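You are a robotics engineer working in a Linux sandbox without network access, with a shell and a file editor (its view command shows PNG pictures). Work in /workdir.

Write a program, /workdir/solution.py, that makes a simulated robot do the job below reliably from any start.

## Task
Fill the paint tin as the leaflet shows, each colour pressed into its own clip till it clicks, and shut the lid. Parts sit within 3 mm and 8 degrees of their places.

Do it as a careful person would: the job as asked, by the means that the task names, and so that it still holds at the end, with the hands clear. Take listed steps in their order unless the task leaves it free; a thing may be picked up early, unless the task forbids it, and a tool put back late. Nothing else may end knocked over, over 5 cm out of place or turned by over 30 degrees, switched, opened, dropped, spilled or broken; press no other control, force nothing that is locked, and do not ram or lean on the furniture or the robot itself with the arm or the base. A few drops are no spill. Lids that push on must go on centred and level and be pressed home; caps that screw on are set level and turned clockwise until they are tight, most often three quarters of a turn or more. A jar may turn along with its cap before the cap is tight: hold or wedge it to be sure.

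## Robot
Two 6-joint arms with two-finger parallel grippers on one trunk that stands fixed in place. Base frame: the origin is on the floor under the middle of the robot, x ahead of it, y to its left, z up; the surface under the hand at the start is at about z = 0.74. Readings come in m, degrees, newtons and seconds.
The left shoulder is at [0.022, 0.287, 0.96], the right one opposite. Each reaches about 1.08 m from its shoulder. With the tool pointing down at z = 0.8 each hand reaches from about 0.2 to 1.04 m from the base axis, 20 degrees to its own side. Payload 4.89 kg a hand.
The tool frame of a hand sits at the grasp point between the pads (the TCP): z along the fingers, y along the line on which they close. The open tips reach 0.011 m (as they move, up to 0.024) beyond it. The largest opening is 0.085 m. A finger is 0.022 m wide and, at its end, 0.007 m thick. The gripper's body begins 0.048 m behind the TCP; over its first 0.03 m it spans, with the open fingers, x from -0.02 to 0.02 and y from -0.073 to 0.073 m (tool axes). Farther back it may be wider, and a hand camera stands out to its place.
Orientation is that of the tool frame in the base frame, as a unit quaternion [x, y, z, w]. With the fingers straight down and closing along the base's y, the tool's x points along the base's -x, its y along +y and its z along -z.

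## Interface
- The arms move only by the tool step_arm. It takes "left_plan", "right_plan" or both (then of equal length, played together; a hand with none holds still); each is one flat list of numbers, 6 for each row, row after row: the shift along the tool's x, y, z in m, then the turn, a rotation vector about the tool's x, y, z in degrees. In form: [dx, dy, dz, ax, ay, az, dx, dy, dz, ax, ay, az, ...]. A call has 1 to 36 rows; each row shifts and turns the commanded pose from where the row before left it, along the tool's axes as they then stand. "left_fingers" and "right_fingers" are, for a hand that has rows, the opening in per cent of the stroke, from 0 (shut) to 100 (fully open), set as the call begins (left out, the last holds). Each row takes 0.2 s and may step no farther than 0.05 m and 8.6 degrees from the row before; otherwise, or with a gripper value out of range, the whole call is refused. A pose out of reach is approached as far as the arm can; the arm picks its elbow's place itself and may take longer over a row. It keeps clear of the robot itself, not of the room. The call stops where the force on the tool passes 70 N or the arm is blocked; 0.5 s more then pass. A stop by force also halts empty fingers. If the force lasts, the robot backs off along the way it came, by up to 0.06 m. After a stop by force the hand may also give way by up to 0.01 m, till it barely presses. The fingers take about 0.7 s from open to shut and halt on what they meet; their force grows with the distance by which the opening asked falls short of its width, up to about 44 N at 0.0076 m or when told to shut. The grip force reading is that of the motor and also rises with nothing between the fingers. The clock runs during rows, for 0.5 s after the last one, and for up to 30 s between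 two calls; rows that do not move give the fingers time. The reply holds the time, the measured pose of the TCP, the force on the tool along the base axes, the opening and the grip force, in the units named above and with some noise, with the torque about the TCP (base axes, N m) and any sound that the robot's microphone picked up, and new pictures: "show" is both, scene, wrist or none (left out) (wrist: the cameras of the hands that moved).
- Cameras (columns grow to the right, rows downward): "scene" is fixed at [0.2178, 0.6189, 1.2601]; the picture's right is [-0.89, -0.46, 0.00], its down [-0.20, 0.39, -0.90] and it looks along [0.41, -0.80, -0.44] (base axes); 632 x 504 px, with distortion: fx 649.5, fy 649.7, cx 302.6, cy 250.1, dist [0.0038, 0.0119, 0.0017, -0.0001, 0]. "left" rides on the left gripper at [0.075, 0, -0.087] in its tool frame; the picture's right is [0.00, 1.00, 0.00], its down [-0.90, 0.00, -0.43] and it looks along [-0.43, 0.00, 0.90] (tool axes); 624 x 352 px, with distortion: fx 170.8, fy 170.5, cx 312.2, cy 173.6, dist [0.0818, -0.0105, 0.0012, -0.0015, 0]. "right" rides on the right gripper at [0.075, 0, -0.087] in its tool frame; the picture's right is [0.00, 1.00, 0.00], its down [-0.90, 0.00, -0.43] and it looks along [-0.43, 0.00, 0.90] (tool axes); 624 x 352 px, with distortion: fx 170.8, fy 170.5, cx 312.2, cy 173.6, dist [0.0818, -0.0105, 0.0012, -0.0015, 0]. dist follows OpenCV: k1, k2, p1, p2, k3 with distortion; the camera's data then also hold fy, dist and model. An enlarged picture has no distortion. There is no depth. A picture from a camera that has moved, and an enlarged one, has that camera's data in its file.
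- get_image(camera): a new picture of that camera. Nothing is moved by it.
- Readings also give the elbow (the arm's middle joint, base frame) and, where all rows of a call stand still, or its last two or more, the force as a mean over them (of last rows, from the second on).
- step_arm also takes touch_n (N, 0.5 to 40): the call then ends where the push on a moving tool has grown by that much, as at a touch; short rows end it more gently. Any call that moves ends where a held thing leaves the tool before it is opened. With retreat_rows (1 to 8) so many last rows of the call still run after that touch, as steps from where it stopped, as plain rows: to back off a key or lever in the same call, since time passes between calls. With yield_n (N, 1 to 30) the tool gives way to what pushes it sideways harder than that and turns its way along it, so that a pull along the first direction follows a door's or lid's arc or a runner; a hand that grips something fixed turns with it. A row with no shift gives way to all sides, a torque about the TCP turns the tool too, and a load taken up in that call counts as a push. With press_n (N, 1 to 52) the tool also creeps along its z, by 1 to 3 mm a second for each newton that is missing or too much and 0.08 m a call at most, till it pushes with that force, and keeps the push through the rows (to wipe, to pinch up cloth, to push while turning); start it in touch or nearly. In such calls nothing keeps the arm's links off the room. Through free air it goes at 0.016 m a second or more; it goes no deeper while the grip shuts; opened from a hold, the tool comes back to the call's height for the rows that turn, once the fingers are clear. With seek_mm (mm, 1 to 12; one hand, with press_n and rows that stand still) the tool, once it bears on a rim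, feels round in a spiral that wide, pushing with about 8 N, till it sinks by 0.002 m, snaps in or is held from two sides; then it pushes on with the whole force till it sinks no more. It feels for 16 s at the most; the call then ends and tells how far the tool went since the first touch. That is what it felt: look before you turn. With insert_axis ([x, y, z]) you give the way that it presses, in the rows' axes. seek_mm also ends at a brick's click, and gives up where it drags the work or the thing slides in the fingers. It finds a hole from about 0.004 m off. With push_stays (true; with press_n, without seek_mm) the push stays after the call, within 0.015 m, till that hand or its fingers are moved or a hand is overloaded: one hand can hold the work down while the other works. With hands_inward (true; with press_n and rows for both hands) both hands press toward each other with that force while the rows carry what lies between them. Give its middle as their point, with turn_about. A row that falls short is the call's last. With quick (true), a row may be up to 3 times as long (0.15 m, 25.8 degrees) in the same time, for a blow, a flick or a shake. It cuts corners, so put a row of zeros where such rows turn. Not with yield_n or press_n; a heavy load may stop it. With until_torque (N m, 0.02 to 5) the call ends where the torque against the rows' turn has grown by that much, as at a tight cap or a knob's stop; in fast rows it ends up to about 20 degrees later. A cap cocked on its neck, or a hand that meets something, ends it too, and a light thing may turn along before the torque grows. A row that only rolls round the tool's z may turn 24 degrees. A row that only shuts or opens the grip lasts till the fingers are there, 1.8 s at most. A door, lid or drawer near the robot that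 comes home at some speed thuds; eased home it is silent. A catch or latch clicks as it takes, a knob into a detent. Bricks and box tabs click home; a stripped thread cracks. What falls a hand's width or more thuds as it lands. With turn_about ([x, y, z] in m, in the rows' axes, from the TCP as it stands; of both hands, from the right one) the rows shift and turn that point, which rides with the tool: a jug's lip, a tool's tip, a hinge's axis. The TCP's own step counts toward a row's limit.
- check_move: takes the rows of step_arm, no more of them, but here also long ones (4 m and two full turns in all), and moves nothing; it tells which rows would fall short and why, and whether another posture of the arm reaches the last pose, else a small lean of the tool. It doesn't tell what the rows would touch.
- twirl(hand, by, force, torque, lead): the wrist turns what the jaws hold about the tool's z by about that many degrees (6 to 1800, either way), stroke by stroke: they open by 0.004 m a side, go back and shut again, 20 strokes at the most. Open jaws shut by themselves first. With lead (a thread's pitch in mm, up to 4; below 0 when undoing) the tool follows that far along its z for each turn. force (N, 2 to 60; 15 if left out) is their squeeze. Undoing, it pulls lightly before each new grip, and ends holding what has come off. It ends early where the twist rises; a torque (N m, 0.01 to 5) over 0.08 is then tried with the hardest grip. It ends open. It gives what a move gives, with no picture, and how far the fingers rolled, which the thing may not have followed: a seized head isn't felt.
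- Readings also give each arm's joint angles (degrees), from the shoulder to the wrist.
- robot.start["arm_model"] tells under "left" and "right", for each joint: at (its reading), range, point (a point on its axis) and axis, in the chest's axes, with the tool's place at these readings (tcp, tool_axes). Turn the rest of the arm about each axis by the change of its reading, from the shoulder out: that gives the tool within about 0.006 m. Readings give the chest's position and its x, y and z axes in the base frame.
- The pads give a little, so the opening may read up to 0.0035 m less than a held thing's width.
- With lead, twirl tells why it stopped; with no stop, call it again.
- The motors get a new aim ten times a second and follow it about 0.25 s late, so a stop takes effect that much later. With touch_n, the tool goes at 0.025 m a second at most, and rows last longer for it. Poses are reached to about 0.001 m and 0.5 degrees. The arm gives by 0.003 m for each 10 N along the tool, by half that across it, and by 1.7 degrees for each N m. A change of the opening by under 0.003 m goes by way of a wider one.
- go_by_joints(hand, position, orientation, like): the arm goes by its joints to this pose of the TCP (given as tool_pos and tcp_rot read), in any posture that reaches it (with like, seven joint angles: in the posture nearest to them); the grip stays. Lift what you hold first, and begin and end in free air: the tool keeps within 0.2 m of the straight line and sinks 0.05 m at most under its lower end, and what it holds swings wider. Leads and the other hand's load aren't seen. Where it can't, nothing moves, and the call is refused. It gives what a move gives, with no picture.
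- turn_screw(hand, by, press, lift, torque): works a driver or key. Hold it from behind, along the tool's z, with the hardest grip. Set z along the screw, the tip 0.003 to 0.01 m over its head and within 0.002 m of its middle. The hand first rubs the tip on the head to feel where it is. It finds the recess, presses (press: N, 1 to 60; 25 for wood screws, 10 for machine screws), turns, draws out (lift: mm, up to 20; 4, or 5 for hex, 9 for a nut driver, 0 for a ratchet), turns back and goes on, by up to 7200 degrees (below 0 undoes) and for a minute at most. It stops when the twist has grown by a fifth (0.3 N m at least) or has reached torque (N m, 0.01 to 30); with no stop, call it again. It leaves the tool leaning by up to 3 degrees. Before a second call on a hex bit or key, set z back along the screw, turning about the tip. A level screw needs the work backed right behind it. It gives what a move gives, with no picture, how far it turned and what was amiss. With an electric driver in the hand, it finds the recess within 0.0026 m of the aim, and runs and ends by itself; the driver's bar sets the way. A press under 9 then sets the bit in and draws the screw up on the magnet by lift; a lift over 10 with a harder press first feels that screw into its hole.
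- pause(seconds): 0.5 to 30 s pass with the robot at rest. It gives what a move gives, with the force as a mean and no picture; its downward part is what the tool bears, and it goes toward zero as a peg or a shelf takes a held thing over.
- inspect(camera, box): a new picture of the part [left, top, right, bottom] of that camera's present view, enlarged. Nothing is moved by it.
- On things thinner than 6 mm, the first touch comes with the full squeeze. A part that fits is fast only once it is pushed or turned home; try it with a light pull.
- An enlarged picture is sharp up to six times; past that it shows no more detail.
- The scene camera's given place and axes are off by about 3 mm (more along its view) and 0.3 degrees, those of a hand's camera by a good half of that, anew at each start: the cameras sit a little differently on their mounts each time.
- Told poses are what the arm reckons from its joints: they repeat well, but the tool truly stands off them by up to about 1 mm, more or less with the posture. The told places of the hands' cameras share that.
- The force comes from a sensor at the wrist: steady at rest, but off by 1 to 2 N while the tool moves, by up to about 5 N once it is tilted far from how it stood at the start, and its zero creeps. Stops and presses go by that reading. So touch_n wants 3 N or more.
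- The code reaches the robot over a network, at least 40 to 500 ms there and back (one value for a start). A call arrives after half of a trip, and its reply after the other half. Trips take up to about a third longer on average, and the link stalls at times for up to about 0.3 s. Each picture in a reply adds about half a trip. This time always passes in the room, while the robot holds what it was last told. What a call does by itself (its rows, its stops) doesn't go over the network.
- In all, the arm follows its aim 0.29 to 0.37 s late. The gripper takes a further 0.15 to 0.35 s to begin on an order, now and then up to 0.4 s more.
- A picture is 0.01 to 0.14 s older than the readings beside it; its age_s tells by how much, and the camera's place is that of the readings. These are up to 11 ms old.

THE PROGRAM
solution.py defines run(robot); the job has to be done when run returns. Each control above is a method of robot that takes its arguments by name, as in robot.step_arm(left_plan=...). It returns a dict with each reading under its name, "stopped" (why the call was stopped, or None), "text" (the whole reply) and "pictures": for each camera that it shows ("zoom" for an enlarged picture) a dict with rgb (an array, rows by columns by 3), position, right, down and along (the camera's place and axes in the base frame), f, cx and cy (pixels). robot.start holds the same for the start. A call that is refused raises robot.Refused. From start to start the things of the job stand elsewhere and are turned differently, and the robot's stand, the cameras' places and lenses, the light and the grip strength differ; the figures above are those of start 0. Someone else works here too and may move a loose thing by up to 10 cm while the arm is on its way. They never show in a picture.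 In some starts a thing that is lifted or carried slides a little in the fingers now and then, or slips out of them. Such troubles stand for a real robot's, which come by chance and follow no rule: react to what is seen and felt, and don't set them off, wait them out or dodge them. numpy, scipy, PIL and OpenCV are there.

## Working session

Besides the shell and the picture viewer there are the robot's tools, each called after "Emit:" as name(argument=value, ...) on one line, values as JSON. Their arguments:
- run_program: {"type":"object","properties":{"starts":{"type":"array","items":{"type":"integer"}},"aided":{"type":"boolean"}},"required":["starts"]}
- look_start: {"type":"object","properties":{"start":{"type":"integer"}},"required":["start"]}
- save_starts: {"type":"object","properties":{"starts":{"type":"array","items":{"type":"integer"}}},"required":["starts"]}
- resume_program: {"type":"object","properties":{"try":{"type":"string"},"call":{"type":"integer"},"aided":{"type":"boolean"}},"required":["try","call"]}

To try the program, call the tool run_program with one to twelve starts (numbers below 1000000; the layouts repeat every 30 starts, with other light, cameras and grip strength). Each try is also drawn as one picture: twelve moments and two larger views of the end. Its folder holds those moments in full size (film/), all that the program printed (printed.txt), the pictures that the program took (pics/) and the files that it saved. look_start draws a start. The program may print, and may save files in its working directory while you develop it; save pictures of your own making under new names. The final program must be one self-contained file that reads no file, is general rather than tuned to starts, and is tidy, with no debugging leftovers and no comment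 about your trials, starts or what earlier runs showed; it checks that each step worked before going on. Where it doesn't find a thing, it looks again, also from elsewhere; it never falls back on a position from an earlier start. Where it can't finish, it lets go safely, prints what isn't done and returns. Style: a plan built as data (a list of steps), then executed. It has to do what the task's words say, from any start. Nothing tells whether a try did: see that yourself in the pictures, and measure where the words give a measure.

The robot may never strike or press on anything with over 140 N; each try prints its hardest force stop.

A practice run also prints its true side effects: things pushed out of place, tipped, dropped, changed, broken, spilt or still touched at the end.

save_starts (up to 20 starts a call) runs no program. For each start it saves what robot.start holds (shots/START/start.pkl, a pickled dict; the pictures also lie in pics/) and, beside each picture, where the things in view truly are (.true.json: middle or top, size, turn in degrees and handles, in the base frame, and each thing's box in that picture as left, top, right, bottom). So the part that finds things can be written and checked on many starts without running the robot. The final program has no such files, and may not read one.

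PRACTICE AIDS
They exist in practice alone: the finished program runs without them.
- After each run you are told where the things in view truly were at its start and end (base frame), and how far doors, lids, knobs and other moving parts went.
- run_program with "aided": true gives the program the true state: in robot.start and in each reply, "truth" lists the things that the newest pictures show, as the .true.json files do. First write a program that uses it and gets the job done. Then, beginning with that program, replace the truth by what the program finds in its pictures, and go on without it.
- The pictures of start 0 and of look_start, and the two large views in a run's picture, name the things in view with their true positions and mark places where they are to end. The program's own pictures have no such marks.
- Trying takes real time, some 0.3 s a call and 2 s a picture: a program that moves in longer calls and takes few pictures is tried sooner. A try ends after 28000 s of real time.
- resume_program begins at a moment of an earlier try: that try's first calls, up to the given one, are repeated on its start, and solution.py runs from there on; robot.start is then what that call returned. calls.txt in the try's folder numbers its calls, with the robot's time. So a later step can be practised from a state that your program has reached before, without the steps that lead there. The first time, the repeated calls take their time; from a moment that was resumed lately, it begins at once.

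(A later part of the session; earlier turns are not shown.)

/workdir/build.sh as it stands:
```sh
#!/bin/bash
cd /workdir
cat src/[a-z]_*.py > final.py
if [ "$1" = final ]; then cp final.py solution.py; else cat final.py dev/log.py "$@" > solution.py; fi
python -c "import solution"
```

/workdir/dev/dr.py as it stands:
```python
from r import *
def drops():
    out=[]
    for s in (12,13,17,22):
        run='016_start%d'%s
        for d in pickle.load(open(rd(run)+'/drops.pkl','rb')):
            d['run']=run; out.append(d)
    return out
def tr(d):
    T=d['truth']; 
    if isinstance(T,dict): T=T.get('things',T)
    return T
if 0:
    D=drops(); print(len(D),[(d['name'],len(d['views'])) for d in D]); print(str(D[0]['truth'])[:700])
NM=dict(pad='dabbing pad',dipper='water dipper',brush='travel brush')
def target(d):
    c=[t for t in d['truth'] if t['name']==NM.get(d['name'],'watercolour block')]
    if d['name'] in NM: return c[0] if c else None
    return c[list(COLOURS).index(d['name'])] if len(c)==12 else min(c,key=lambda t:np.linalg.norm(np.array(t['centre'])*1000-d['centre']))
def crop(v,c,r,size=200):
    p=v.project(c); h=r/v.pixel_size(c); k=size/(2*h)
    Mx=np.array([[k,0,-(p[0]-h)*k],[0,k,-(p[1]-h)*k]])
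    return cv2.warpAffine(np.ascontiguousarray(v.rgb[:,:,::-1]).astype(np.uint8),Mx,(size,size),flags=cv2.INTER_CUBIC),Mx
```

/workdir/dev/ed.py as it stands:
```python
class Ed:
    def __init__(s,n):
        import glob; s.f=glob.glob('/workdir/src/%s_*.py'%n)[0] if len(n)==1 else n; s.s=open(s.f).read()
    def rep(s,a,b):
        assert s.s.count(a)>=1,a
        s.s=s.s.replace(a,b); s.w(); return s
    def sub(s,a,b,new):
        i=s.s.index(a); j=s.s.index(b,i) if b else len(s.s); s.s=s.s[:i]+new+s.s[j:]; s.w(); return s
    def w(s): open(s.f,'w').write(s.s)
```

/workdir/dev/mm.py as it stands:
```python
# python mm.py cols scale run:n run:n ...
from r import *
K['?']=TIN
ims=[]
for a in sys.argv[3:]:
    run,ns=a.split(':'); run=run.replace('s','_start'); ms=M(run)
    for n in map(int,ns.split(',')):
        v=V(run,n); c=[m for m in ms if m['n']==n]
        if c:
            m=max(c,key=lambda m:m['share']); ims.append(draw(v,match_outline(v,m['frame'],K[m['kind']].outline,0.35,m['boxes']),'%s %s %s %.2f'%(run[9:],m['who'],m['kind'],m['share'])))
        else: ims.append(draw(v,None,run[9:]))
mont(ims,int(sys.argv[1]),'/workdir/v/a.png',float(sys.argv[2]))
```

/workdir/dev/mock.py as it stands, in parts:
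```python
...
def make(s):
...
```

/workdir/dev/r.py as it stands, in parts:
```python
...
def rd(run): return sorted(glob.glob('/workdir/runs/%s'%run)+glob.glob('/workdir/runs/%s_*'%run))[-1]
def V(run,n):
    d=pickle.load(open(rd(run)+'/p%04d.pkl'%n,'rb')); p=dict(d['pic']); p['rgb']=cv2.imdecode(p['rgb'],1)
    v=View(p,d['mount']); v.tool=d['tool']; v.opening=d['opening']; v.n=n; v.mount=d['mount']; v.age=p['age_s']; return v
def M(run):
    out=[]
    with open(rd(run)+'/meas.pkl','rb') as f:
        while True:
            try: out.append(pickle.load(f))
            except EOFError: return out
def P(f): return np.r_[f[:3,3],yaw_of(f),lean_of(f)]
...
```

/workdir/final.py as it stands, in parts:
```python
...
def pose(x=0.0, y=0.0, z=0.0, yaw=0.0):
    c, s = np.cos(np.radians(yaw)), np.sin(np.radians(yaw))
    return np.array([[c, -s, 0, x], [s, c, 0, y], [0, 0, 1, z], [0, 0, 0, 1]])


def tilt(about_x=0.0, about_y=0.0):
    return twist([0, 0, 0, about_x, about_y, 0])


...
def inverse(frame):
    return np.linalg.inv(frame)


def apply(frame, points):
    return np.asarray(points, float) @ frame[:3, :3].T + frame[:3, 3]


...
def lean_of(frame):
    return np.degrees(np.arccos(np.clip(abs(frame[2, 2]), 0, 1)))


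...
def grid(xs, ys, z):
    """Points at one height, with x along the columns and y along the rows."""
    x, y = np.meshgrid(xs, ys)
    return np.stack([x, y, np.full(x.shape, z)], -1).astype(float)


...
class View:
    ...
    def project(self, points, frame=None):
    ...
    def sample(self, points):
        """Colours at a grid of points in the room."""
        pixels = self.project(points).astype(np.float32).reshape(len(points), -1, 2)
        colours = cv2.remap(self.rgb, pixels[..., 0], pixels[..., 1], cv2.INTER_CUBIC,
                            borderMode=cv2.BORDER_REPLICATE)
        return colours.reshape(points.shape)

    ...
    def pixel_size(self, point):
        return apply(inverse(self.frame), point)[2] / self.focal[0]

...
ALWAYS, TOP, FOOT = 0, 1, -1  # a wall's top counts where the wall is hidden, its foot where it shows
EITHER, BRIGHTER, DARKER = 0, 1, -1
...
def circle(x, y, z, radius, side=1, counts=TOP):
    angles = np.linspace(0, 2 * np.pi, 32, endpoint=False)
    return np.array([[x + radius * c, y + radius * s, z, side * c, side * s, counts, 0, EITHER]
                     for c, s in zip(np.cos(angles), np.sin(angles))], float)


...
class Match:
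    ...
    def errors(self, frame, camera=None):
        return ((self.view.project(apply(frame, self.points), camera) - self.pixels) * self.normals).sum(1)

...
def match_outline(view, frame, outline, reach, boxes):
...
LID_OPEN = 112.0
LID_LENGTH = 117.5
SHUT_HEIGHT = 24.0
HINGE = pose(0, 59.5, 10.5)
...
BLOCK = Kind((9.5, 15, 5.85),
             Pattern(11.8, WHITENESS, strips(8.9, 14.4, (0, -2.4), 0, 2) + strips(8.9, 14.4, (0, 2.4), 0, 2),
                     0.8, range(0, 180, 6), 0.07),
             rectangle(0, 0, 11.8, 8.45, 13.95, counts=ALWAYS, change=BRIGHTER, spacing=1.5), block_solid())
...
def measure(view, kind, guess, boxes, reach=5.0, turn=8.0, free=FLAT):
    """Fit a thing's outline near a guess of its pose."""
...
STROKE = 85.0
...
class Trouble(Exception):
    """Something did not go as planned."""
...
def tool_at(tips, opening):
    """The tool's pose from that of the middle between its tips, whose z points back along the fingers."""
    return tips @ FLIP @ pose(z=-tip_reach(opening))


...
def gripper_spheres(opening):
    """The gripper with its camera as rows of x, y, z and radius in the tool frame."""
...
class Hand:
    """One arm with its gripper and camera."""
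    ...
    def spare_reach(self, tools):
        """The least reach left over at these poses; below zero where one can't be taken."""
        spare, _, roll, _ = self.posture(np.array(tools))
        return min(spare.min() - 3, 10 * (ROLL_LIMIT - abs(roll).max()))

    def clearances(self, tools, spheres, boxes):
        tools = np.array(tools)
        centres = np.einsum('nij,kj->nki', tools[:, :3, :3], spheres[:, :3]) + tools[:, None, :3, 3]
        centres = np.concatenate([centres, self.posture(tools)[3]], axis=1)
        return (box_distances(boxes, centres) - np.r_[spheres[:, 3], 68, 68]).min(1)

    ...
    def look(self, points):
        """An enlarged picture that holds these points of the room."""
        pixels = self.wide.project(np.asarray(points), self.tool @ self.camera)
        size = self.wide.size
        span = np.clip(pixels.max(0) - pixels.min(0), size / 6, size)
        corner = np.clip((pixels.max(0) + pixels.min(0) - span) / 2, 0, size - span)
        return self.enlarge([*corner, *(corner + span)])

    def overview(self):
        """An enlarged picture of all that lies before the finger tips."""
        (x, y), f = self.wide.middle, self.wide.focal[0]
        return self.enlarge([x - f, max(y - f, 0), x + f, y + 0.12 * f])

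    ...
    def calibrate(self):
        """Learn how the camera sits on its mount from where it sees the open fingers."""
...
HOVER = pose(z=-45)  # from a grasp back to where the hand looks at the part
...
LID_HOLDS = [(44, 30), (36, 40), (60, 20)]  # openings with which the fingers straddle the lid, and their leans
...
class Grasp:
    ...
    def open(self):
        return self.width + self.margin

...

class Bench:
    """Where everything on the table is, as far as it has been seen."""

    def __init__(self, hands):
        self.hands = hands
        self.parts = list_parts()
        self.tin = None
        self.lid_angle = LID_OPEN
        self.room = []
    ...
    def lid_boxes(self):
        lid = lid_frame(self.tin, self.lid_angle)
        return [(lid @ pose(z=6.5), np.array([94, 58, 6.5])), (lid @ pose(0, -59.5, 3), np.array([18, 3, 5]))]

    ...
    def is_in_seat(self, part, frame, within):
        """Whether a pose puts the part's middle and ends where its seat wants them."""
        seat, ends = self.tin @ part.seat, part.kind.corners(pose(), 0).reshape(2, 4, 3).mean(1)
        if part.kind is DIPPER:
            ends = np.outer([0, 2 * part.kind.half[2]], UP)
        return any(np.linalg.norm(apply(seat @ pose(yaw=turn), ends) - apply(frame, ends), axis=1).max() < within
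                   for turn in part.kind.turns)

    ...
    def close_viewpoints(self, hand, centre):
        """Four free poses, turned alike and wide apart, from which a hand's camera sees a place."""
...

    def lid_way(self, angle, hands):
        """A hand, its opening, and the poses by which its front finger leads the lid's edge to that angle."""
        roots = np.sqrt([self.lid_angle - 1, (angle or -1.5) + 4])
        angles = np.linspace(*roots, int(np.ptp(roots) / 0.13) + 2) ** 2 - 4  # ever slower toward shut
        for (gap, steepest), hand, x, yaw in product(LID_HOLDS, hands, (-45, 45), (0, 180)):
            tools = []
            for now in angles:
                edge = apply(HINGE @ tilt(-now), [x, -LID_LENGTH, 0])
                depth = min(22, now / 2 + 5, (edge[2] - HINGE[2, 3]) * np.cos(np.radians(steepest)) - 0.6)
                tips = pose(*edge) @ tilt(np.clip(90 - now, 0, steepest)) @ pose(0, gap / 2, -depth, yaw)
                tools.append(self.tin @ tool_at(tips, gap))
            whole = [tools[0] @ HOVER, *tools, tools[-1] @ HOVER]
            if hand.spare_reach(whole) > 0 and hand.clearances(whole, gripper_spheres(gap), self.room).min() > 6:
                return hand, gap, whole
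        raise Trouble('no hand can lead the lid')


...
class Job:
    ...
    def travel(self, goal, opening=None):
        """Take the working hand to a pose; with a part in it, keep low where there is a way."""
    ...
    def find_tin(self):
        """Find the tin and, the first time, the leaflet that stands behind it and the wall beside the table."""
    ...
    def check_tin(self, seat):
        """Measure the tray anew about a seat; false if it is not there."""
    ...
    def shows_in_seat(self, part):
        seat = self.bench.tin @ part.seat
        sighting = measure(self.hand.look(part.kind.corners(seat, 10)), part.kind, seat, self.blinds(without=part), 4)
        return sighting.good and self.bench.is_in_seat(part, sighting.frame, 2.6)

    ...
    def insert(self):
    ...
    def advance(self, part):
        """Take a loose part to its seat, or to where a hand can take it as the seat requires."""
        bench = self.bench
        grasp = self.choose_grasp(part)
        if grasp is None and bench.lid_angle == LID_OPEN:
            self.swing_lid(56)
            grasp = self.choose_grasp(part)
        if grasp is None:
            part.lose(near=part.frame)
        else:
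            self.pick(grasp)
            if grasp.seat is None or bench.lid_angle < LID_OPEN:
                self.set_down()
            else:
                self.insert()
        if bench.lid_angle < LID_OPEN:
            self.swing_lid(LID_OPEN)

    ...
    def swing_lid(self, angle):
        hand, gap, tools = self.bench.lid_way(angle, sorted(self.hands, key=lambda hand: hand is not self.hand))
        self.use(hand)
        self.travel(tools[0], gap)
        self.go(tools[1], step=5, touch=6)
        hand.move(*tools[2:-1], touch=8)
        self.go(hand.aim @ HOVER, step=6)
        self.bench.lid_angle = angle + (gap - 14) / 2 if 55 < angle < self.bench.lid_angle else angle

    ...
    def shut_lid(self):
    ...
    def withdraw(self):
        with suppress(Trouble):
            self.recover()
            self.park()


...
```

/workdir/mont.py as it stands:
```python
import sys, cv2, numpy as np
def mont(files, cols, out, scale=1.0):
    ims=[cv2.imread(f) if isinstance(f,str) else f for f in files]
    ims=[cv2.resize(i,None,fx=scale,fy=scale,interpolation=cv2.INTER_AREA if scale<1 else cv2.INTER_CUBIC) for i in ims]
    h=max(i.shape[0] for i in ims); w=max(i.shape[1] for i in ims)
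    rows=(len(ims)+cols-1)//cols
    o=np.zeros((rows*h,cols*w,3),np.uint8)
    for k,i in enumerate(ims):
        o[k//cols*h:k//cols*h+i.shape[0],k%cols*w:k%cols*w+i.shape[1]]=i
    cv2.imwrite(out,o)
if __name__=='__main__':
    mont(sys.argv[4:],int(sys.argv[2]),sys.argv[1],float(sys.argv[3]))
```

View /workdir/v/a.png

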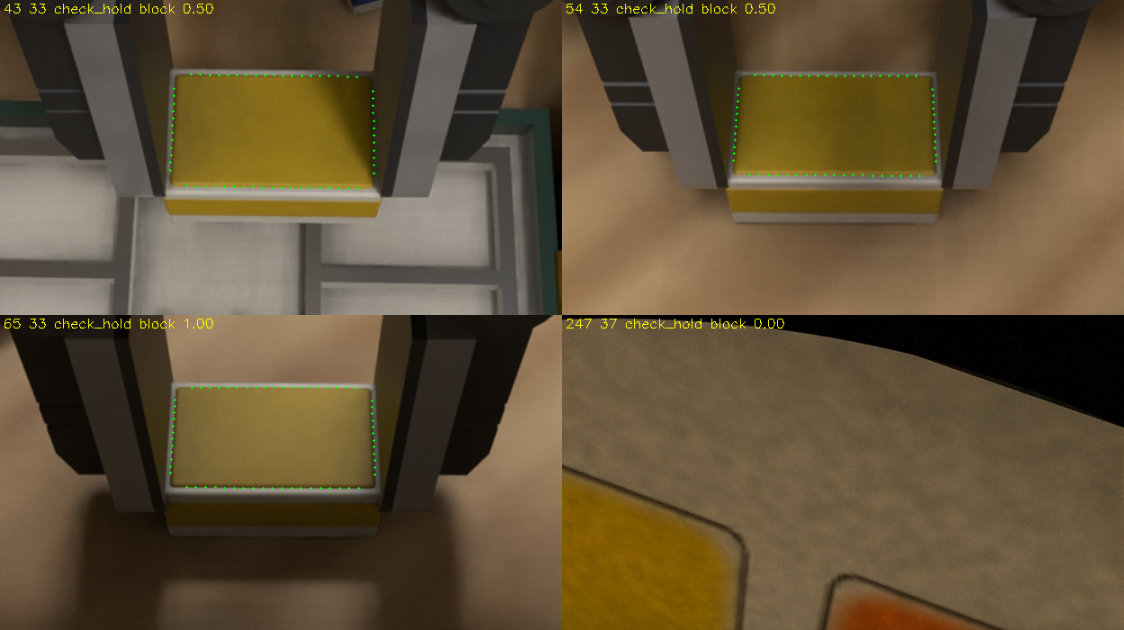

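```bash
cd /workdir/dev; cat > t10.py <<'E'
from r import *
import re
# mean profiles across the four sides of held blocks
rows=[]
for run in ['017_start33','017_start35','017_start37','017_start39','017_start44','017_start53']:
    names={}; cur=None
    for l in open(rd(run)+'/log.txt'):
        w=l.split()
        if len(w)>3 and w[2]=='fit': cur=w[3]
        if w and w[0].isdigit(): names[int(w[0])]=cur
    seen=set(); ms=M(run)
    for i,m in enumerate(ms):
        if m['who']=='check_hold' and m['kind']=='block' and ms[i-1]['who']=='check_tin' and names[m['n']] not in seen:
            seen.add(names[m['n']]); rows.append((run,names[m['n']],m))
pickle.dump(rows,open('held.pkl','wb'))
ims=[]
for run,name,m in rows:
    if name not in ('yellow','pink','tan','grey','black','teal'): continue
    v=V(run,m['n']); f=m['frame']
    if apply(inverse(f),v.frame[:3,3])[0]<0: f=f@pose(yaw=180)
    parts=[]
    for c in (-8.45,8.45):
        g=grid(c+np.linspace(-2.5,2.5,100),np.linspace(-3,3,60),11.8); im=v.sample(apply(f,g)); im=np.clip(im*230/im.max(),0,255); im[:12,50]=(255,0,0); parts.append(im)
    im=np.ascontiguousarray(np.hstack(parts)[:,:,::-1]).astype(np.uint8); im[:,99:101]=0; im[:,:3]=255; ims.append(im)
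mont(ims,6,'/workdir/v/a.png',1.0)
E
python t10.py
```

```text
(no output)
```

View /workdir/v/a.png

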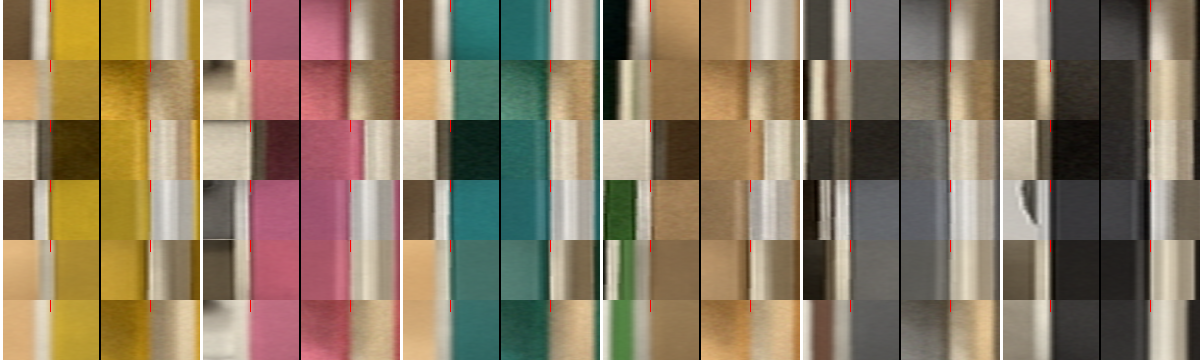

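```bash
cd /workdir/dev; cat > t11.py <<'E'
from r import *
from collections import defaultdict
def mk(v,off,gain,blur):
    w=copy(v); rgb=cv2.GaussianBlur(v.rgb,(0,0),blur) if blur else v.rgb
    w.rgb=np.dstack([np.clip(60+gain*np.log((rgb.min(2)+off)/40),0,255)]*3).astype(np.float32); return w
var={'raw':lambda v:v,'l20_50_1':lambda v:mk(v,20,50,1),'l20_80_1':lambda v:mk(v,20,80,1),'l20_80_.6':lambda v:mk(v,20,80,.6),'l40_90_.6':lambda v:mk(v,40,90,.6)}
res=defaultdict(list)
for run in sorted(glob.glob('/workdir/runs/01[57]_*')):
    run=run.split('/')[-1]; done=set()
    for m in M(run):
        if m['kind']!='block' or m['n'] in done: continue
        done.add(m['n']); v=V(run,m['n']); row=[]
        for k,f in var.items():
            w=f(v); s=measure(w,BLOCK,m['guess'],m['boxes'],*m['a'],**m['k'])
            mt=match_outline(w,s.frame,BLOCK.outline,0.6,m['boxes']); e=np.mean(np.minimum(abs(mt.errors(s.frame))*v.pixel_size(s.frame[:3,3]),.5)) if len(mt.points) else 1
            row.append([min(s.shares),e,*s.frame[:2,3]])
        res[m['who']].append((run,m['n'],np.array(row)))
pickle.dump(res,open('t11.pkl','wb'))
print(list(var))
for who,L in res.items():
    A=np.array([x[2] for x in L]); g=(A[:,:,0]>.55); anyg=(A[:,:,0]>.8).any(1)
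    print(who,len(L),'good',g.sum(0),'>.8',(A[:,:,0]>.8).sum(0),'mean share',A[anyg,:,0].mean(0),'err',(A[anyg,:,1].mean(0)*10))
    for (run,n,a),gg in zip(L,g):
        if gg.any() and not gg.all(): print('   ',run,n,a[:,0])
E
time python t11.py
```

```text
['raw', 'l20_50_1', 'l20_80_1', 'l20_80_.6', 'l40_90_.6']
identify 147 good [147 145 145 147 147] >.8 [147 139 139 144 147] mean share [1.   0.97 0.97 0.99 1.  ] err [0.5  1.97 1.97 1.36 1.26]
    017_start35 14 [1.   0.5  0.5  0.58 0.88]
    017_start53 17 [1.   0.5  0.5  0.75 0.92]
pick 154 good [153 153 153 152 152] >.8 [153 153 153 151 152] mean share [1.   1.   1.   0.99 1.  ] err [0.27 0.91 0.91 0.73 0.64]
    017_start33 50 [1.  1.  1.  0.5 0.5]
check_hold 317 good [303 316 299 299 302] >.8 [294 299 289 290 295] mean share [0.98 0.99 0.98 0.98 0.98] err [0.4  0.59 0.64 0.55 0.49]
    015_start4 43 [0.76 0.58 0.5  0.5  0.53]
    015_start4 96 [0.5 1.  1.  0.5 0.5]
    017_start33 39 [0.61 0.89 0.5  0.5  0.63]
    017_start33 43 [0.5  0.76 0.5  0.5  0.53]
    017_start33 54 [0.5  0.55 0.5  0.5  0.5 ]
    017_start33 70 [0.5  0.74 0.5  0.5  0.5 ]
    017_start33 86 [0.5  0.66 0.5  0.5  0.5 ]
    017_start33 102 [0.5  0.71 0.5  0.5  0.5 ]
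    017_start33 118 [0.5  0.55 0.5  0.5  0.5 ]
    017_start33 134 [0.5  0.58 0.5  0.5  0.5 ]
    017_start33 150 [0.5  0.63 0.5  0.5  0.5 ]
    017_start33 166 [0.5  0.63 0.5  0.5  0.5 ]
    017_start33 182 [0.5  0.66 0.5  0.5  0.5 ]
    017_start33 198 [0.5  0.66 0.5  0.5  0.5 ]
    017_start33 213 [0.82 0.76 0.5  0.55 0.66]
    017_start33 310 [0.97 1.   0.53 0.53 0.58]
    017_start33 398 [0.5  1.   1.   0.97 1.  ]
    017_start35 194 [1.   1.   0.5  0.61 0.92]
    017_start53 189 [1.  1.  0.5 0.5 0.5]
    017_start53 305 [1.   1.   0.76 0.5  0.66]
check_seated 49 good [49 49 49 49 49] >.8 [49 46 46 48 49] mean share [1.   0.98 0.98 0.99 1.  ] err [0.23 0.51 0.51 0.4  0.36]
shows_in_seat 76 good [72 72 72 72 72] >.8 [72 72 72 72 72] mean share [1. 1. 1. 1. 1.] err [0.35 1.02 1.02 0.82 0.76]
real	4m12.176s
user	4m3.252s
sys	0m18.401s
```

```bash
cd /workdir; python - <<'E'
import sys; sys.path.insert(0,'dev')
from ed import Ed
e=Ed('a')
e.rep('''    enough = np.where(outline[:, 7] == EITHER, np.inf, np.maximum(0.3 * peaks.max(1), 2))
    peak = np.minimum(peaks, enough[:, None]).argmax(1) + 2  # of a known change, the innermost clear one
''','''    far = ((apply(inverse(frame), view.frame[:3, 3])[:2] - outline[:, :2]) * outline[:, 3:5]).sum(1) < 0
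    enough = np.where(far & (outline[:, 7] != EITHER), np.maximum(RATIO * peaks.max(1), 2), np.inf)
    peak = np.minimum(peaks, enough[:, None]).argmax(1) + 2  # against a background, the innermost clear step
''')
e.rep("ALWAYS, TOP, FOOT =","RATIO = 0.3\nALWAYS, TOP, FOOT =")
E
./build.sh; cd dev; python - <<'E'
s=open('t11.py').read()
a=s.index("def mk"); b=s.index("res=")
s=s[:a]+'''import final
def mk(v,r):
    final.RATIO=r; return v
var={r:(lambda v,r=r:mk(v,r)) for r in (0.3,0.2,0.12)}
'''+s[b:]
s=s.replace("if gg.any() and not gg.all()","if gg.any() and a[:,0].min()<0.8")
open('t11.py','w').write(s)
E
time python t11.py
```

```text
[0.3, 0.2, 0.12]
identify 147 good [147 147 147] >.8 [147 147 147] mean share [1. 1. 1.] err [0.5 0.5 0.5]
pick 154 good [153 153 153] >.8 [153 153 153] mean share [1. 1. 1.] err [0.27 0.27 0.27]
check_hold 317 good [315 315 315] >.8 [308 312 313] mean share [0.99 0.99 1.  ] err [0.37 0.36 0.35]
    015_start7 42 [0.74 0.95 1.  ]
    015_start7 102 [0.79 0.92 0.97]
    017_start37 61 [0.63 0.97 1.  ]
    017_start37 99 [0.79 0.66 0.68]
    017_start37 194 [0.58 0.61 0.97]
    017_start39 42 [0.79 1.   1.  ]
    017_start39 253 [0.79 0.79 0.79]
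check_seated 49 good [49 49 49] >.8 [49 49 49] mean share [1. 1. 1.] err [0.23 0.23 0.24]
shows_in_seat 76 good [72 72 72] >.8 [72 72 72] mean share [1. 1. 1.] err [0.35 0.35 0.35]
real	2m25.733s
user	2m19.054s
sys	0m13.701s
```

```bash
cd /workdir; for d in runs/017_*; do echo $d miss $(grep -c "home False" $d/log.txt) pop $(grep -c "pop" $d/log.txt) setdown $(grep -c "set_down" $d/log.txt); grep "home False" $d/log.txt | cut -c1-90; grep "shows_in_seat" $d/log.txt | awk -F'[][]' '{split($2,a," "); if (a[1]<0.7||a[2]<0.7) print}' | cut -c1-160; done; cd dev; cat > t12.py <<'E'
from r import *
import final
for run in sorted(glob.glob('/workdir/runs/01[5-9]_*')+glob.glob('/workdir/runs/02*')):
    run=run.split('/')[-1]
    for l in open(rd(run)+'/log.txt'):
        if ' calibrate ' in l:
            n=int(l.split()[0]); v=V(run,n); out=[]
            for r in (0.3,0.12):
                final.RATIO=r
                h=Hand.__new__(Hand); h.tool=v.tool; h.look=lambda p:v; h.name='a'; h.link=type('L',(),{'readings':{'a_opening':v.opening/1000}}); h.calibrated=False; h.mount=np.eye(4)
                h.calibrate(); out.append(h.mount[:3,3])
            if abs(out[0]-out[1]).max()>0.05: print(run,out)
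E
python t12.py
```

```text
runs/017_start33 miss 0 pop 0 setdown 14
 558 1110.9     measure shows_in_seat brush q [0.5  0.75] [ 660.4  -221.31  747.3    88.58    0.  ] d [-1.3  -0.52  0.    0.    0.    0.15]
 602 1194.9     measure shows_in_seat brush q [0.5  0.78] [ 659.3  -220.19  747.3    88.54    0.  ] d [-0.9  -0.57  0.    0.    0.    0.41]
runs/017_start35 miss 0 pop 0 setdown 0
 398  769.7     measure shows_in_seat brush q [0.5  0.88] [ 654.76 -180.65  747.3   -92.43    0.  ] d [-1.36  0.04  0.    0.    0.   -0.43]
runs/017_start37 miss 0 pop 0 setdown 1
 333  538.9     measure shows_in_seat block q [0. 0.] [ 680.19 -215.    745.5     1.01    0.  ] d [-0.  0.  0.  0.  0.  0.]
 339  538.9     measure shows_in_seat block q [0. 0.] [ 681.35 -280.99  745.5     1.01    0.  ] d [0. 0. 0. 0. 0. 0.]
runs/017_start39 miss 1 pop 1 setdown 3
 437  843.1   home False [-0.44 -0.02 -0.11  0.11  0.07  0.33]
 506  947.1     measure shows_in_seat brush q [0.5  0.94] [ 779.87 -168.69  747.3   158.77    0.  ] d [-0.27 -0.29  0.    0.    0.   -0.09]
 530  975.0     measure shows_in_seat dipper q [0. 0.] [ 693.46 -104.15  745.5   158.8     0.  ] d [ 0.  0.  0.  0.  0. -0.]
 531  975.0     measure shows_in_seat pad q [0. 0.] [ 671.76 -160.09  745.5   158.8     0.  ] d [ 0.  0.  0.  0.  0. -0.]
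 532  975.0     measure shows_in_seat brush q [1.   0.63] [ 778.62 -168.81  747.3   158.74    0.  ] d [ 0.22 -0.51  0.    0.    0.   -0.06]
runs/017_start44 miss 9 pop 0 setdown 0
  85  150.8   home False [ 0.43 -0.09  3.11 -0.06 -0.16 -0.26]
 132  235.6   home False [ 0.56 -0.03  3.32  0.14 -0.08  0.1 ]
 198  356.2   home False [ 0.17  0.61  3.15  0.08 -0.13  0.3 ]
 265  480.7   home False [-0.31 -0.25  4.37  0.32 -0.07  0.04]
 293  527.5   home False [ 0.72  0.14  4.33 -0.08 -0.27  0.11]
 321  574.9   home False [ 0.23  0.15  2.56  0.01 -0.12 -0.04]
 329  586.2   home False [ 0.87 -0.14  1.96 -0.   -0.28 -0.05]
 356  633.5   home False [-0.48  0.04  3.21 -0.02  0.03 -0.32]
 364  645.7   home False [ 0.21  0.38  3.21 -0.02  0.03  0.1 ]
 399  696.6     measure shows_in_seat block q [0. 0.] [886.19 -11.3  745.5  -75.78   0.  ] d [ 0. -0.  0.  0.  0. -0.]
 405  696.6     measure shows_in_seat block q [1. 0.] [822.21 -27.51 745.5  -75.78   0.  ] d [ 0.  0.  0.  0.  0. -0.]
runs/017_start53 miss 2 pop 1 setdown 1
 150  318.7   home False [ 0.39 -0.43  4.62 -0.05 -0.27 -0.11]
 158  330.6   home False [ 0.2  -0.07  4.82 -0.13 -0.35  0.11]
 392  747.8     measure shows_in_seat brush q [1.   0.65] [631.73 -95.14 747.3  -99.77   0.  ] d [-1.03 -0.44  0.    0.    0.   -0.29]
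```

```bash
cd /workdir; python - <<'E'
import sys; sys.path.insert(0,'dev')
from ed import Ed
e=Ed('a')
e.rep("RATIO = 0.3\n","").rep("RATIO","0.12")
E
./build.sh; cd dev; python mm.py 2 1.0 017s33:558,602 017s35:398 017s39:506
```

```text
(no output)
```

View /workdir/v/a.png

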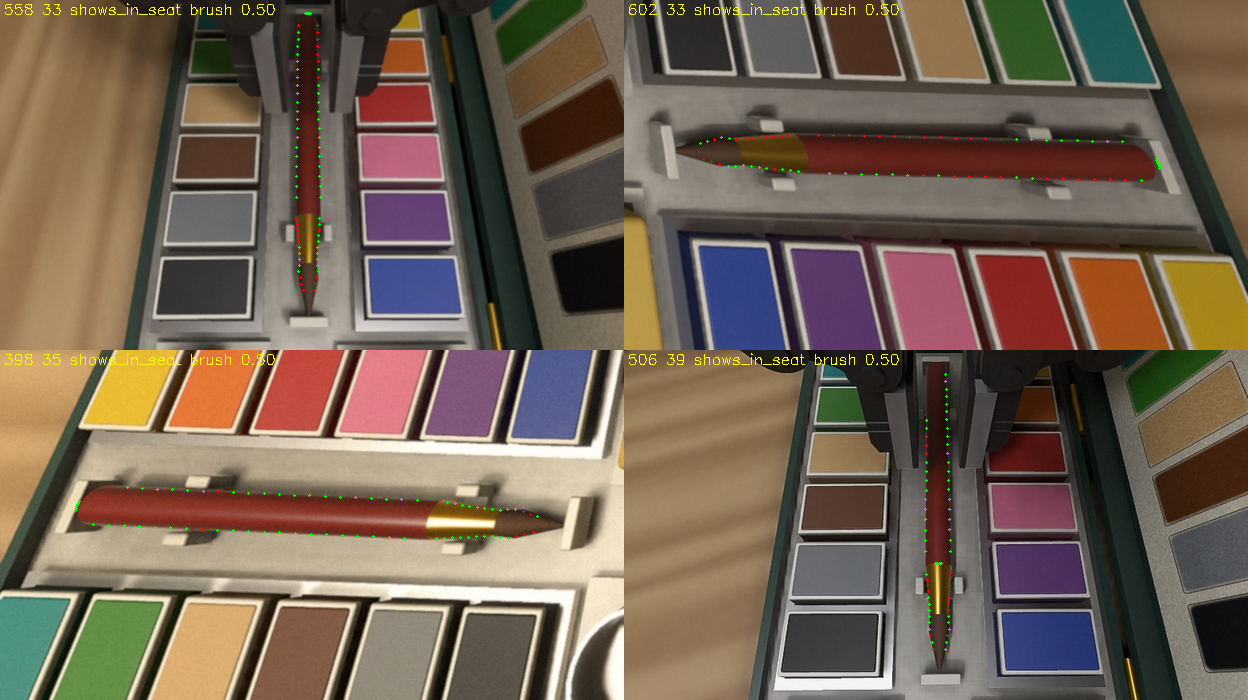

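```bash
cd /workdir/dev; python - <<'E'
from dr import *
d=drops()[0]
print([t for t in d['truth'] if 'tin' in t['name']])
E
cat > t13.py <<'E'
from mock import *
for s in range(30):
    job=make(s); b=job.bench; o=[]
    for a in (0,56):
        try:
            h,g,t=b.lid_way(a,job.hands); o.append('%s gap %d reach %.0f room %.0f lean %.0f-%.0f'%(h.name[0],g,h.spare_reach(t),h.clearances(t,gripper_spheres(g),b.room).min(),lean_of(t[0]),lean_of(t[-1])))
        except Trouble: o.append('NONE')
    print(s,P(b.tin)[[0,1,3]].round(),o)
E
python t13.py
```

```text
[{'name': 'paint tin', 'centre': [0.726, -0.097, 0.747], 'size': [0.188, 0.116, 0.014], 'yaw': -99.0, 'tilt': 0, 'foot_top_z': [0.74, 0.754]}]
0 [765. -85. -89.] ['r gap 44 reach 29 room 39 lean 0-30', 'r gap 44 reach 29 room 39 lean 0-30']
1 [ 654. -130.  -89.] ['r gap 44 reach 114 room 61 lean 0-30', 'r gap 44 reach 114 room 61 lean 0-30']
2 [ 719. -152.  -90.] ['r gap 44 reach 65 room 25 lean 0-30', 'r gap 44 reach 65 room 25 lean 0-30']
3 [ 663. -186.   89.] ['r gap 44 reach 84 room 68 lean 0-30', 'r gap 44 reach 128 room 154 lean 0-30']
4 [ 697. -118.  -14.] ['r gap 44 reach 146 room 148 lean 0-30', 'r gap 44 reach 146 room 178 lean 0-30']
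5 [ 657. -213.  -92.] ['r gap 44 reach 143 room 73 lean 0-30', 'r gap 44 reach 143 room 73 lean 0-30']
6 [ 656. -166. -163.] ['r gap 44 reach 183 room 93 lean 0-30', 'r gap 44 reach 190 room 93 lean 0-30']
7 [ 757. -247.    1.] ['r gap 44 reach 186 room 29 lean 0-30', 'r gap 44 reach 186 room 81 lean 0-30']
8 [ 688. -156.  -81.] ['r gap 44 reach 95 room 71 lean 0-30', 'r gap 44 reach 95 room 71 lean 0-30']
9 [ 753. -156.  159.] ['r gap 44 reach 53 room 106 lean 0-30', 'r gap 44 reach 33 room 92 lean 0-30']
10 [ 624. -113.  -86.] ['r gap 44 reach 133 room 70 lean 0-30', 'r gap 44 reach 133 room 70 lean 0-30']
11 [ 735. -113.  -83.] ['r gap 44 reach 36 room 71 lean 0-30', 'r gap 44 reach 36 room 71 lean 0-30']
12 [726. -98. -98.] ['r gap 44 reach 40 room 66 lean 0-30', 'r gap 44 reach 40 room 66 lean 0-30']
13 [ 694. -134.  -82.] ['r gap 44 reach 81 room 39 lean 0-30', 'r gap 44 reach 81 room 39 lean 0-30']
14 [868. -93. -76.] ['NONE', 'NONE']
15 [665. -89.  22.] ['r gap 44 reach 227 room 107 lean 0-30', 'r gap 44 reach 227 room 158 lean 0-30']
16 [ 741. -244.  -87.] ['r gap 44 reach 74 room 59 lean 0-30', 'r gap 44 reach 74 room 59 lean 0-30']
17 [ 710. -141. -178.] ['r gap 44 reach 80 room 92 lean 0-30', 'r gap 44 reach 100 room 120 lean 0-30']
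18 [746. -56. -15.] ['r gap 44 reach 69 room 151 lean 0-30', 'r gap 44 reach 69 room 163 lean 0-30']
19 [ 654. -307.  -93.] ['r gap 44 reach 142 room 35 lean 0-30', 'r gap 44 reach 170 room 35 lean 0-30']
20 [ 624. -118.  -94.] ['r gap 44 reach 137 room 71 lean 0-30', 'r gap 44 reach 137 room 71 lean 0-30']
21 [ 769. -115.   16.] ['r gap 44 reach 147 room 83 lean 0-30', 'r gap 44 reach 147 room 137 lean 0-30']
22 [630. -89. -95.] ['r gap 44 reach 119 room 76 lean 0-30', 'r gap 44 reach 119 room 76 lean 0-30']
23 [ 632. -127.  -99.] ['r gap 44 reach 135 room 60 lean 0-30', 'r gap 44 reach 135 room 60 lean 0-30']
24 [ 617. -149.  -88.] ['r gap 44 reach 155 room 80 lean 0-30', 'r gap 44 reach 155 room 80 lean 0-30']
25 [ 618. -211.  -83.] ['r gap 44 reach 133 room 84 lean 0-30', 'r gap 44 reach 178 room 84 lean 0-30']
26 [ 618. -118. -100.] ['r gap 44 reach 145 room 81 lean 0-30', 'r gap 44 reach 145 room 81 lean 0-30']
27 [ 743. -103.  -89.] ['r gap 44 reach 24 room 65 lean 0-30', 'r gap 44 reach 24 room 65 lean 0-30']
28 [651. -77.   5.] ['r gap 44 reach 194 room 115 lean 0-30', 'r gap 44 reach 194 room 169 lean 0-30']
29 [ 659. -153.  -84.] ['r gap 44 reach 120 room 93 lean 0-30', 'r gap 44 reach 120 room 93 lean 0-30']
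```

```bash
cd /workdir; cat > dev/e7.py <<'E'


def run(robot):
    job=Job(robot); job.find_tin(); b=job.bench; h=job.hand
    job.travel(b.close_viewpoints(h,apply(b.tin,[0,-10,15]))[0],STROKE); job.check_tin(pose())
    job.swing_lid(0); out=[]
    for yaw,dy in ((0,-62),(180,-62),(90,-40),(270,-40),(270,-100)):
        for z in (45,):
            t=tool_at(b.tin@pose(0,dy,z,yaw),85)
            if h.spare_reach([t])>0:
                with suppress(Trouble):
                    job.travel(t,STROKE); out.append(h.look(apply(b.tin,list(product((-25,25),(-70,-50),(0,25))))).n)
    _pk.dump((b.tin,out),open('tab.pkl','wb')); print(out)
E
./build.sh dev/e7.py
```

```text
(no output)
```

Emit:
run_program(starts=[4], aided=true)

```text
start 4: the program ran to its end; ended at 74 s after 29 calls; force stops 0; side effects: none; picture: runs/018_start4/film.png
truly, at the start (base frame, m): paint tin middle [0.697, -0.118, 0.747], turned -14.0 degrees; travel brush middle [0.546, -0.152, 0.754], turned -99.0 degrees; dabbing pad middle [0.428, -0.049, 0.747], turned -37.0 degrees; water dipper middle [0.424, -0.113, 0.747], turned -158.0 degrees; watercolour block middle [0.563, -0.343, 0.746], turned -39.0 degrees; watercolour block middle [0.822, 0.094, 0.746], turned 46.0 degrees; watercolour block middle [0.802, -0.427, 0.746], turned 22.0 degrees; watercolour block middle [0.589, -0.006, 0.746], turned -152.0 degrees; watercolour block middle [0.672, -0.264, 0.746], turned -147.0 degrees; watercolour block middle [0.74, -0.465, 0.746], turned 9.0 degrees; watercolour block middle [0.651, 0.053, 0.746], turned -10.0 degrees; watercolour block middle [0.49, -0.285, 0.746], turned 177.0 degrees; watercolour block middle [0.595, 0.05, 0.746], turned 12.0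 degrees; watercolour block middle [0.728, 0.034, 0.746], turned -89.0 degrees; watercolour block middle [0.681, 0.165, 0.746], turned -158.0 degrees; watercolour block middle [0.422, -0.252, 0.746], turned -47.0 degrees
truly, at the end (base frame, m): paint tin middle [0.697, -0.118, 0.747], turned -14.0 degrees; travel brush middle [0.546, -0.152, 0.754], turned -99.0 degrees; dabbing pad middle [0.428, -0.049, 0.747], turned -37.0 degrees; water dipper middle [0.424, -0.113, 0.747], turned -158.0 degrees; watercolour block middle [0.563, -0.343, 0.746], turned -39.0 degrees; watercolour block middle [0.822, 0.094, 0.746], turned 46.0 degrees; watercolour block middle [0.802, -0.427, 0.746], turned 22.0 degrees; watercolour block middle [0.589, -0.006, 0.746], turned -152.0 degrees; watercolour block middle [0.672, -0.264, 0.746], turned -147.0 degrees; watercolour block middle [0.74, -0.465, 0.746], turned 9.0 degrees; watercolour block middle [0.651, 0.053, 0.746], turned -10.0 degrees; watercolour block middle [0.49, -0.285, 0.746], turned 177.0 degrees; watercolour block middle [0.595, 0.05, 0.746], turned 12.0 degrees; watercolour block middle [0.728, 0.034, 0.746], turned -89.0 degrees; watercolour block middle [0.681, 0.165, 0.746], turned -158.0 degrees; watercolour block middle [0.422, -0.252, 0.746], turned -47.0 degrees
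[21, 23, 25, 27, 29]
```

```bash
cd /workdir/dev; python - <<'E'
from r import *
tin,ns=pickle.load(open(rd('018_start4')+'/tab.pkl','rb')); ims=[]
for n in ns[:4]:
    v=V('018_start4',n); im=np.ascontiguousarray(np.clip(v.rgb[:,:,::-1]*1.5,0,255).astype(np.uint8))
    for p in product((-18,18),(-62.5,-58),(8.5,18.5)):
        cv2.circle(im,tuple(np.rint(v.project(apply(tin,p))).astype(int)),1,(0,0,255),-1)
    for p in product((-25,25),(-58,),(0,10,23.5)):
        cv2.circle(im,tuple(np.rint(v.project(apply(tin,p))).astype(int)),1,(255,255,0),-1)
    ims.append(im[::-1,::-1])
mont(ims,2,'/workdir/v/a.png',1.0)
E
```

```text
(no output)
```

View /workdir/v/a.png

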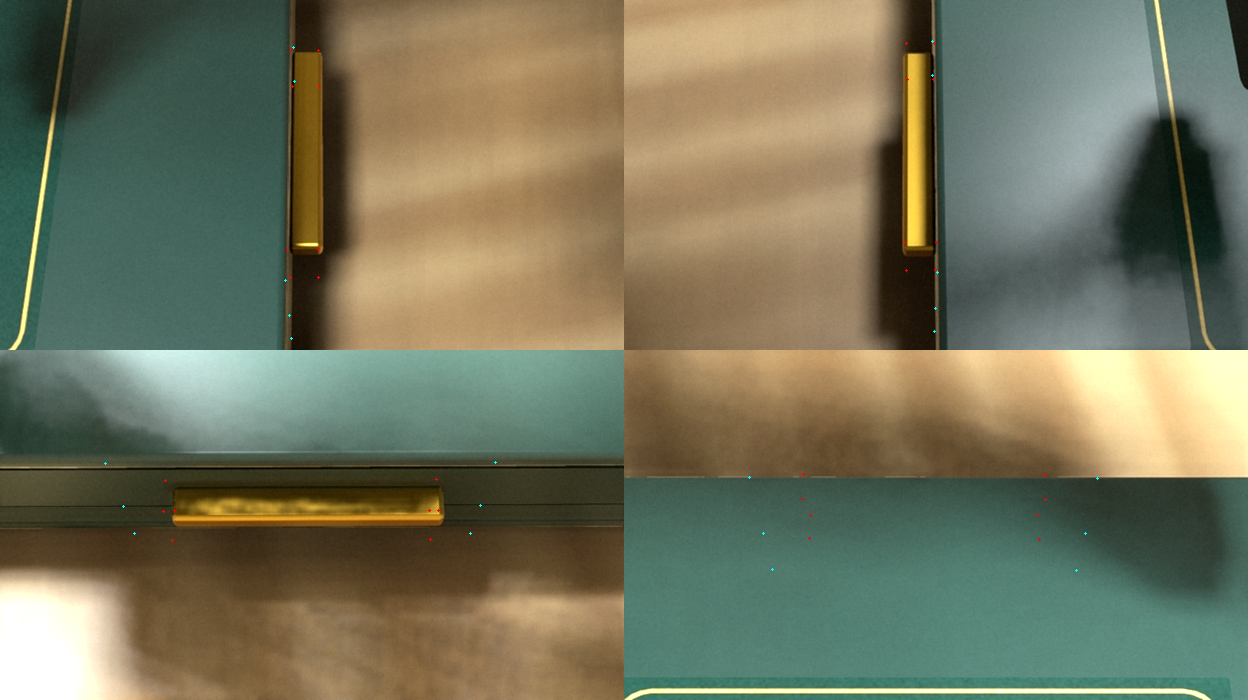

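```bash
cd /workdir; python - <<'E'
import sys; sys.path.insert(0,'dev')
from ed import Ed
e=Ed('c')
e.rep("LID_LENGTH = 117.5\n","LID_AJAR = 68.0  # its hinge still holds it there\n")
e=Ed('e')
e.rep('''class Bench:''','''def lid_steps(start, end):
    """Along a swing of the lid: its angle, the point (from the hinge) that a finger bears on,
    whether that is the rear finger (1) or the front one (-1), and how far it reaches past the point."""
    rim, back, lip = (0, -117.5, 0), (0, -117.5, 13), np.array([0, -122.5, 2.8])
    if end > start:
        return [(angle, rim, -1, 11) for angle in (*np.linspace(start - 5, end - 0.5, 20), end - 5)]
    steps = [(angle, back, 1, 12) for angle in np.linspace(start + 5, LID_AJAR, 20)]
    if end > 0:
        return steps + [(LID_AJAR + 5, back, 1, 12)]
    steps += [(angle, lip, -1, 5 + angle / 3) for angle in np.linspace(7, 0, 40) ** 2]
    return steps + [(0, lip - [0, out, 0], -1, 5) for out in np.linspace(0.4, 4, 10)]


class Bench:''')
e.sub("    def lid_way(",None,'''    def lid_way(self, end, hands):
        """A hand, its opening, and the poses by which it leads the lid between its fingers to that angle."""
        for least, (gap, steepest), hand, yaw in product((0, 15, 30), LID_HOLDS, hands, (0, 180)):
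            tools = []
            for angle, point, finger, depth in lid_steps(self.lid_angle, end):
                bearing = pose(*apply(HINGE @ tilt(-angle), point)) @ tilt(np.clip(90 - angle, least, steepest))
                tools.append(self.tin @ tool_at(bearing @ pose(0, -finger * gap / 2, -depth, yaw), gap))
            tools = [tools[0] @ HOVER, *tools, tools[-1] @ HOVER]
            if hand.spare_reach(tools) > 10 and hand.clearances(tools, gripper_spheres(gap), self.room).min() > 6:
                return hand, gap, tools
        raise Trouble('no hand can lead the lid')
''')
e.rep("(lid @ pose(0, -59.5, 3), np.array([18, 3, 5]))","(lid @ pose(0, -60, 4), np.array([18, 3, 2]))")
e=Ed('f')
e.rep("self.swing_lid(56)","self.swing_lid(LID_AJAR)")
e.rep("angle + (gap - 14) / 2 if 55 < angle < self.bench.lid_angle else angle","angle")
e.rep("return sighting.good and self.bench.is_in_seat(","return min(sighting.shares) > 0.45 and self.bench.is_in_seat(")
E
./build.sh; cd dev; sed -i 's/for a in (0,56):/for a in (0,LID_AJAR,112):\n        b.lid_angle=LID_AJAR if a==112 else 112/' t13.py; python t13.py | awk 'NR==1||NR==3||NR==4||NR==8||NR==10||NR==15||/NONE/||/l gap/||/gap [36]/'
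cat > e7.py <<'E'


def run(robot):
    job=Job(robot); job.find_tin(); b=job.bench; h=job.hand
    job.travel(b.close_viewpoints(h,apply(b.tin,[0,-10,15]))[0],STROKE); job.check_tin(pose())
    job.swing_lid(LID_AJAR); h.overview(); job.swing_lid(LID_OPEN); h.overview(); job.shut_lid(); job.withdraw(); h.overview(); print(job.link.heard)
E
cd ..; ./build.sh dev/e7.py
```

```text
0 [765. -85. -89.] ['r gap 44 reach 27 room 50 lean 0-30', 'r gap 44 reach 27 room 50 lean 0-17', 'r gap 44 reach 11 room 37 lean 27-0']
2 [ 719. -152.  -90.] ['r gap 44 reach 94 room 34 lean 0-30', 'r gap 44 reach 94 room 34 lean 0-17', 'r gap 44 reach 77 room 21 lean 27-0']
3 [ 663. -186.   89.] ['r gap 44 reach 67 room 62 lean 0-30', 'r gap 44 reach 169 room 168 lean 0-17', 'r gap 44 reach 131 room 181 lean 27-0']
7 [ 757. -247.    1.] ['r gap 44 reach 152 room 23 lean 0-30', 'r gap 44 reach 152 room 117 lean 0-17', 'r gap 44 reach 143 room 98 lean 27-0']
9 [ 753. -156.  159.] ['r gap 44 reach 23 room 67 lean 0-30', 'r gap 44 reach 100 room 136 lean 0-17', 'r gap 44 reach 74 room 120 lean 27-0']
14 [868. -93. -76.] ['r gap 60 reach 12 room 44 lean 15-20', 'r gap 60 reach 12 room 44 lean 15-17', 'r gap 44 reach 40 room 47 lean 30-30']
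```

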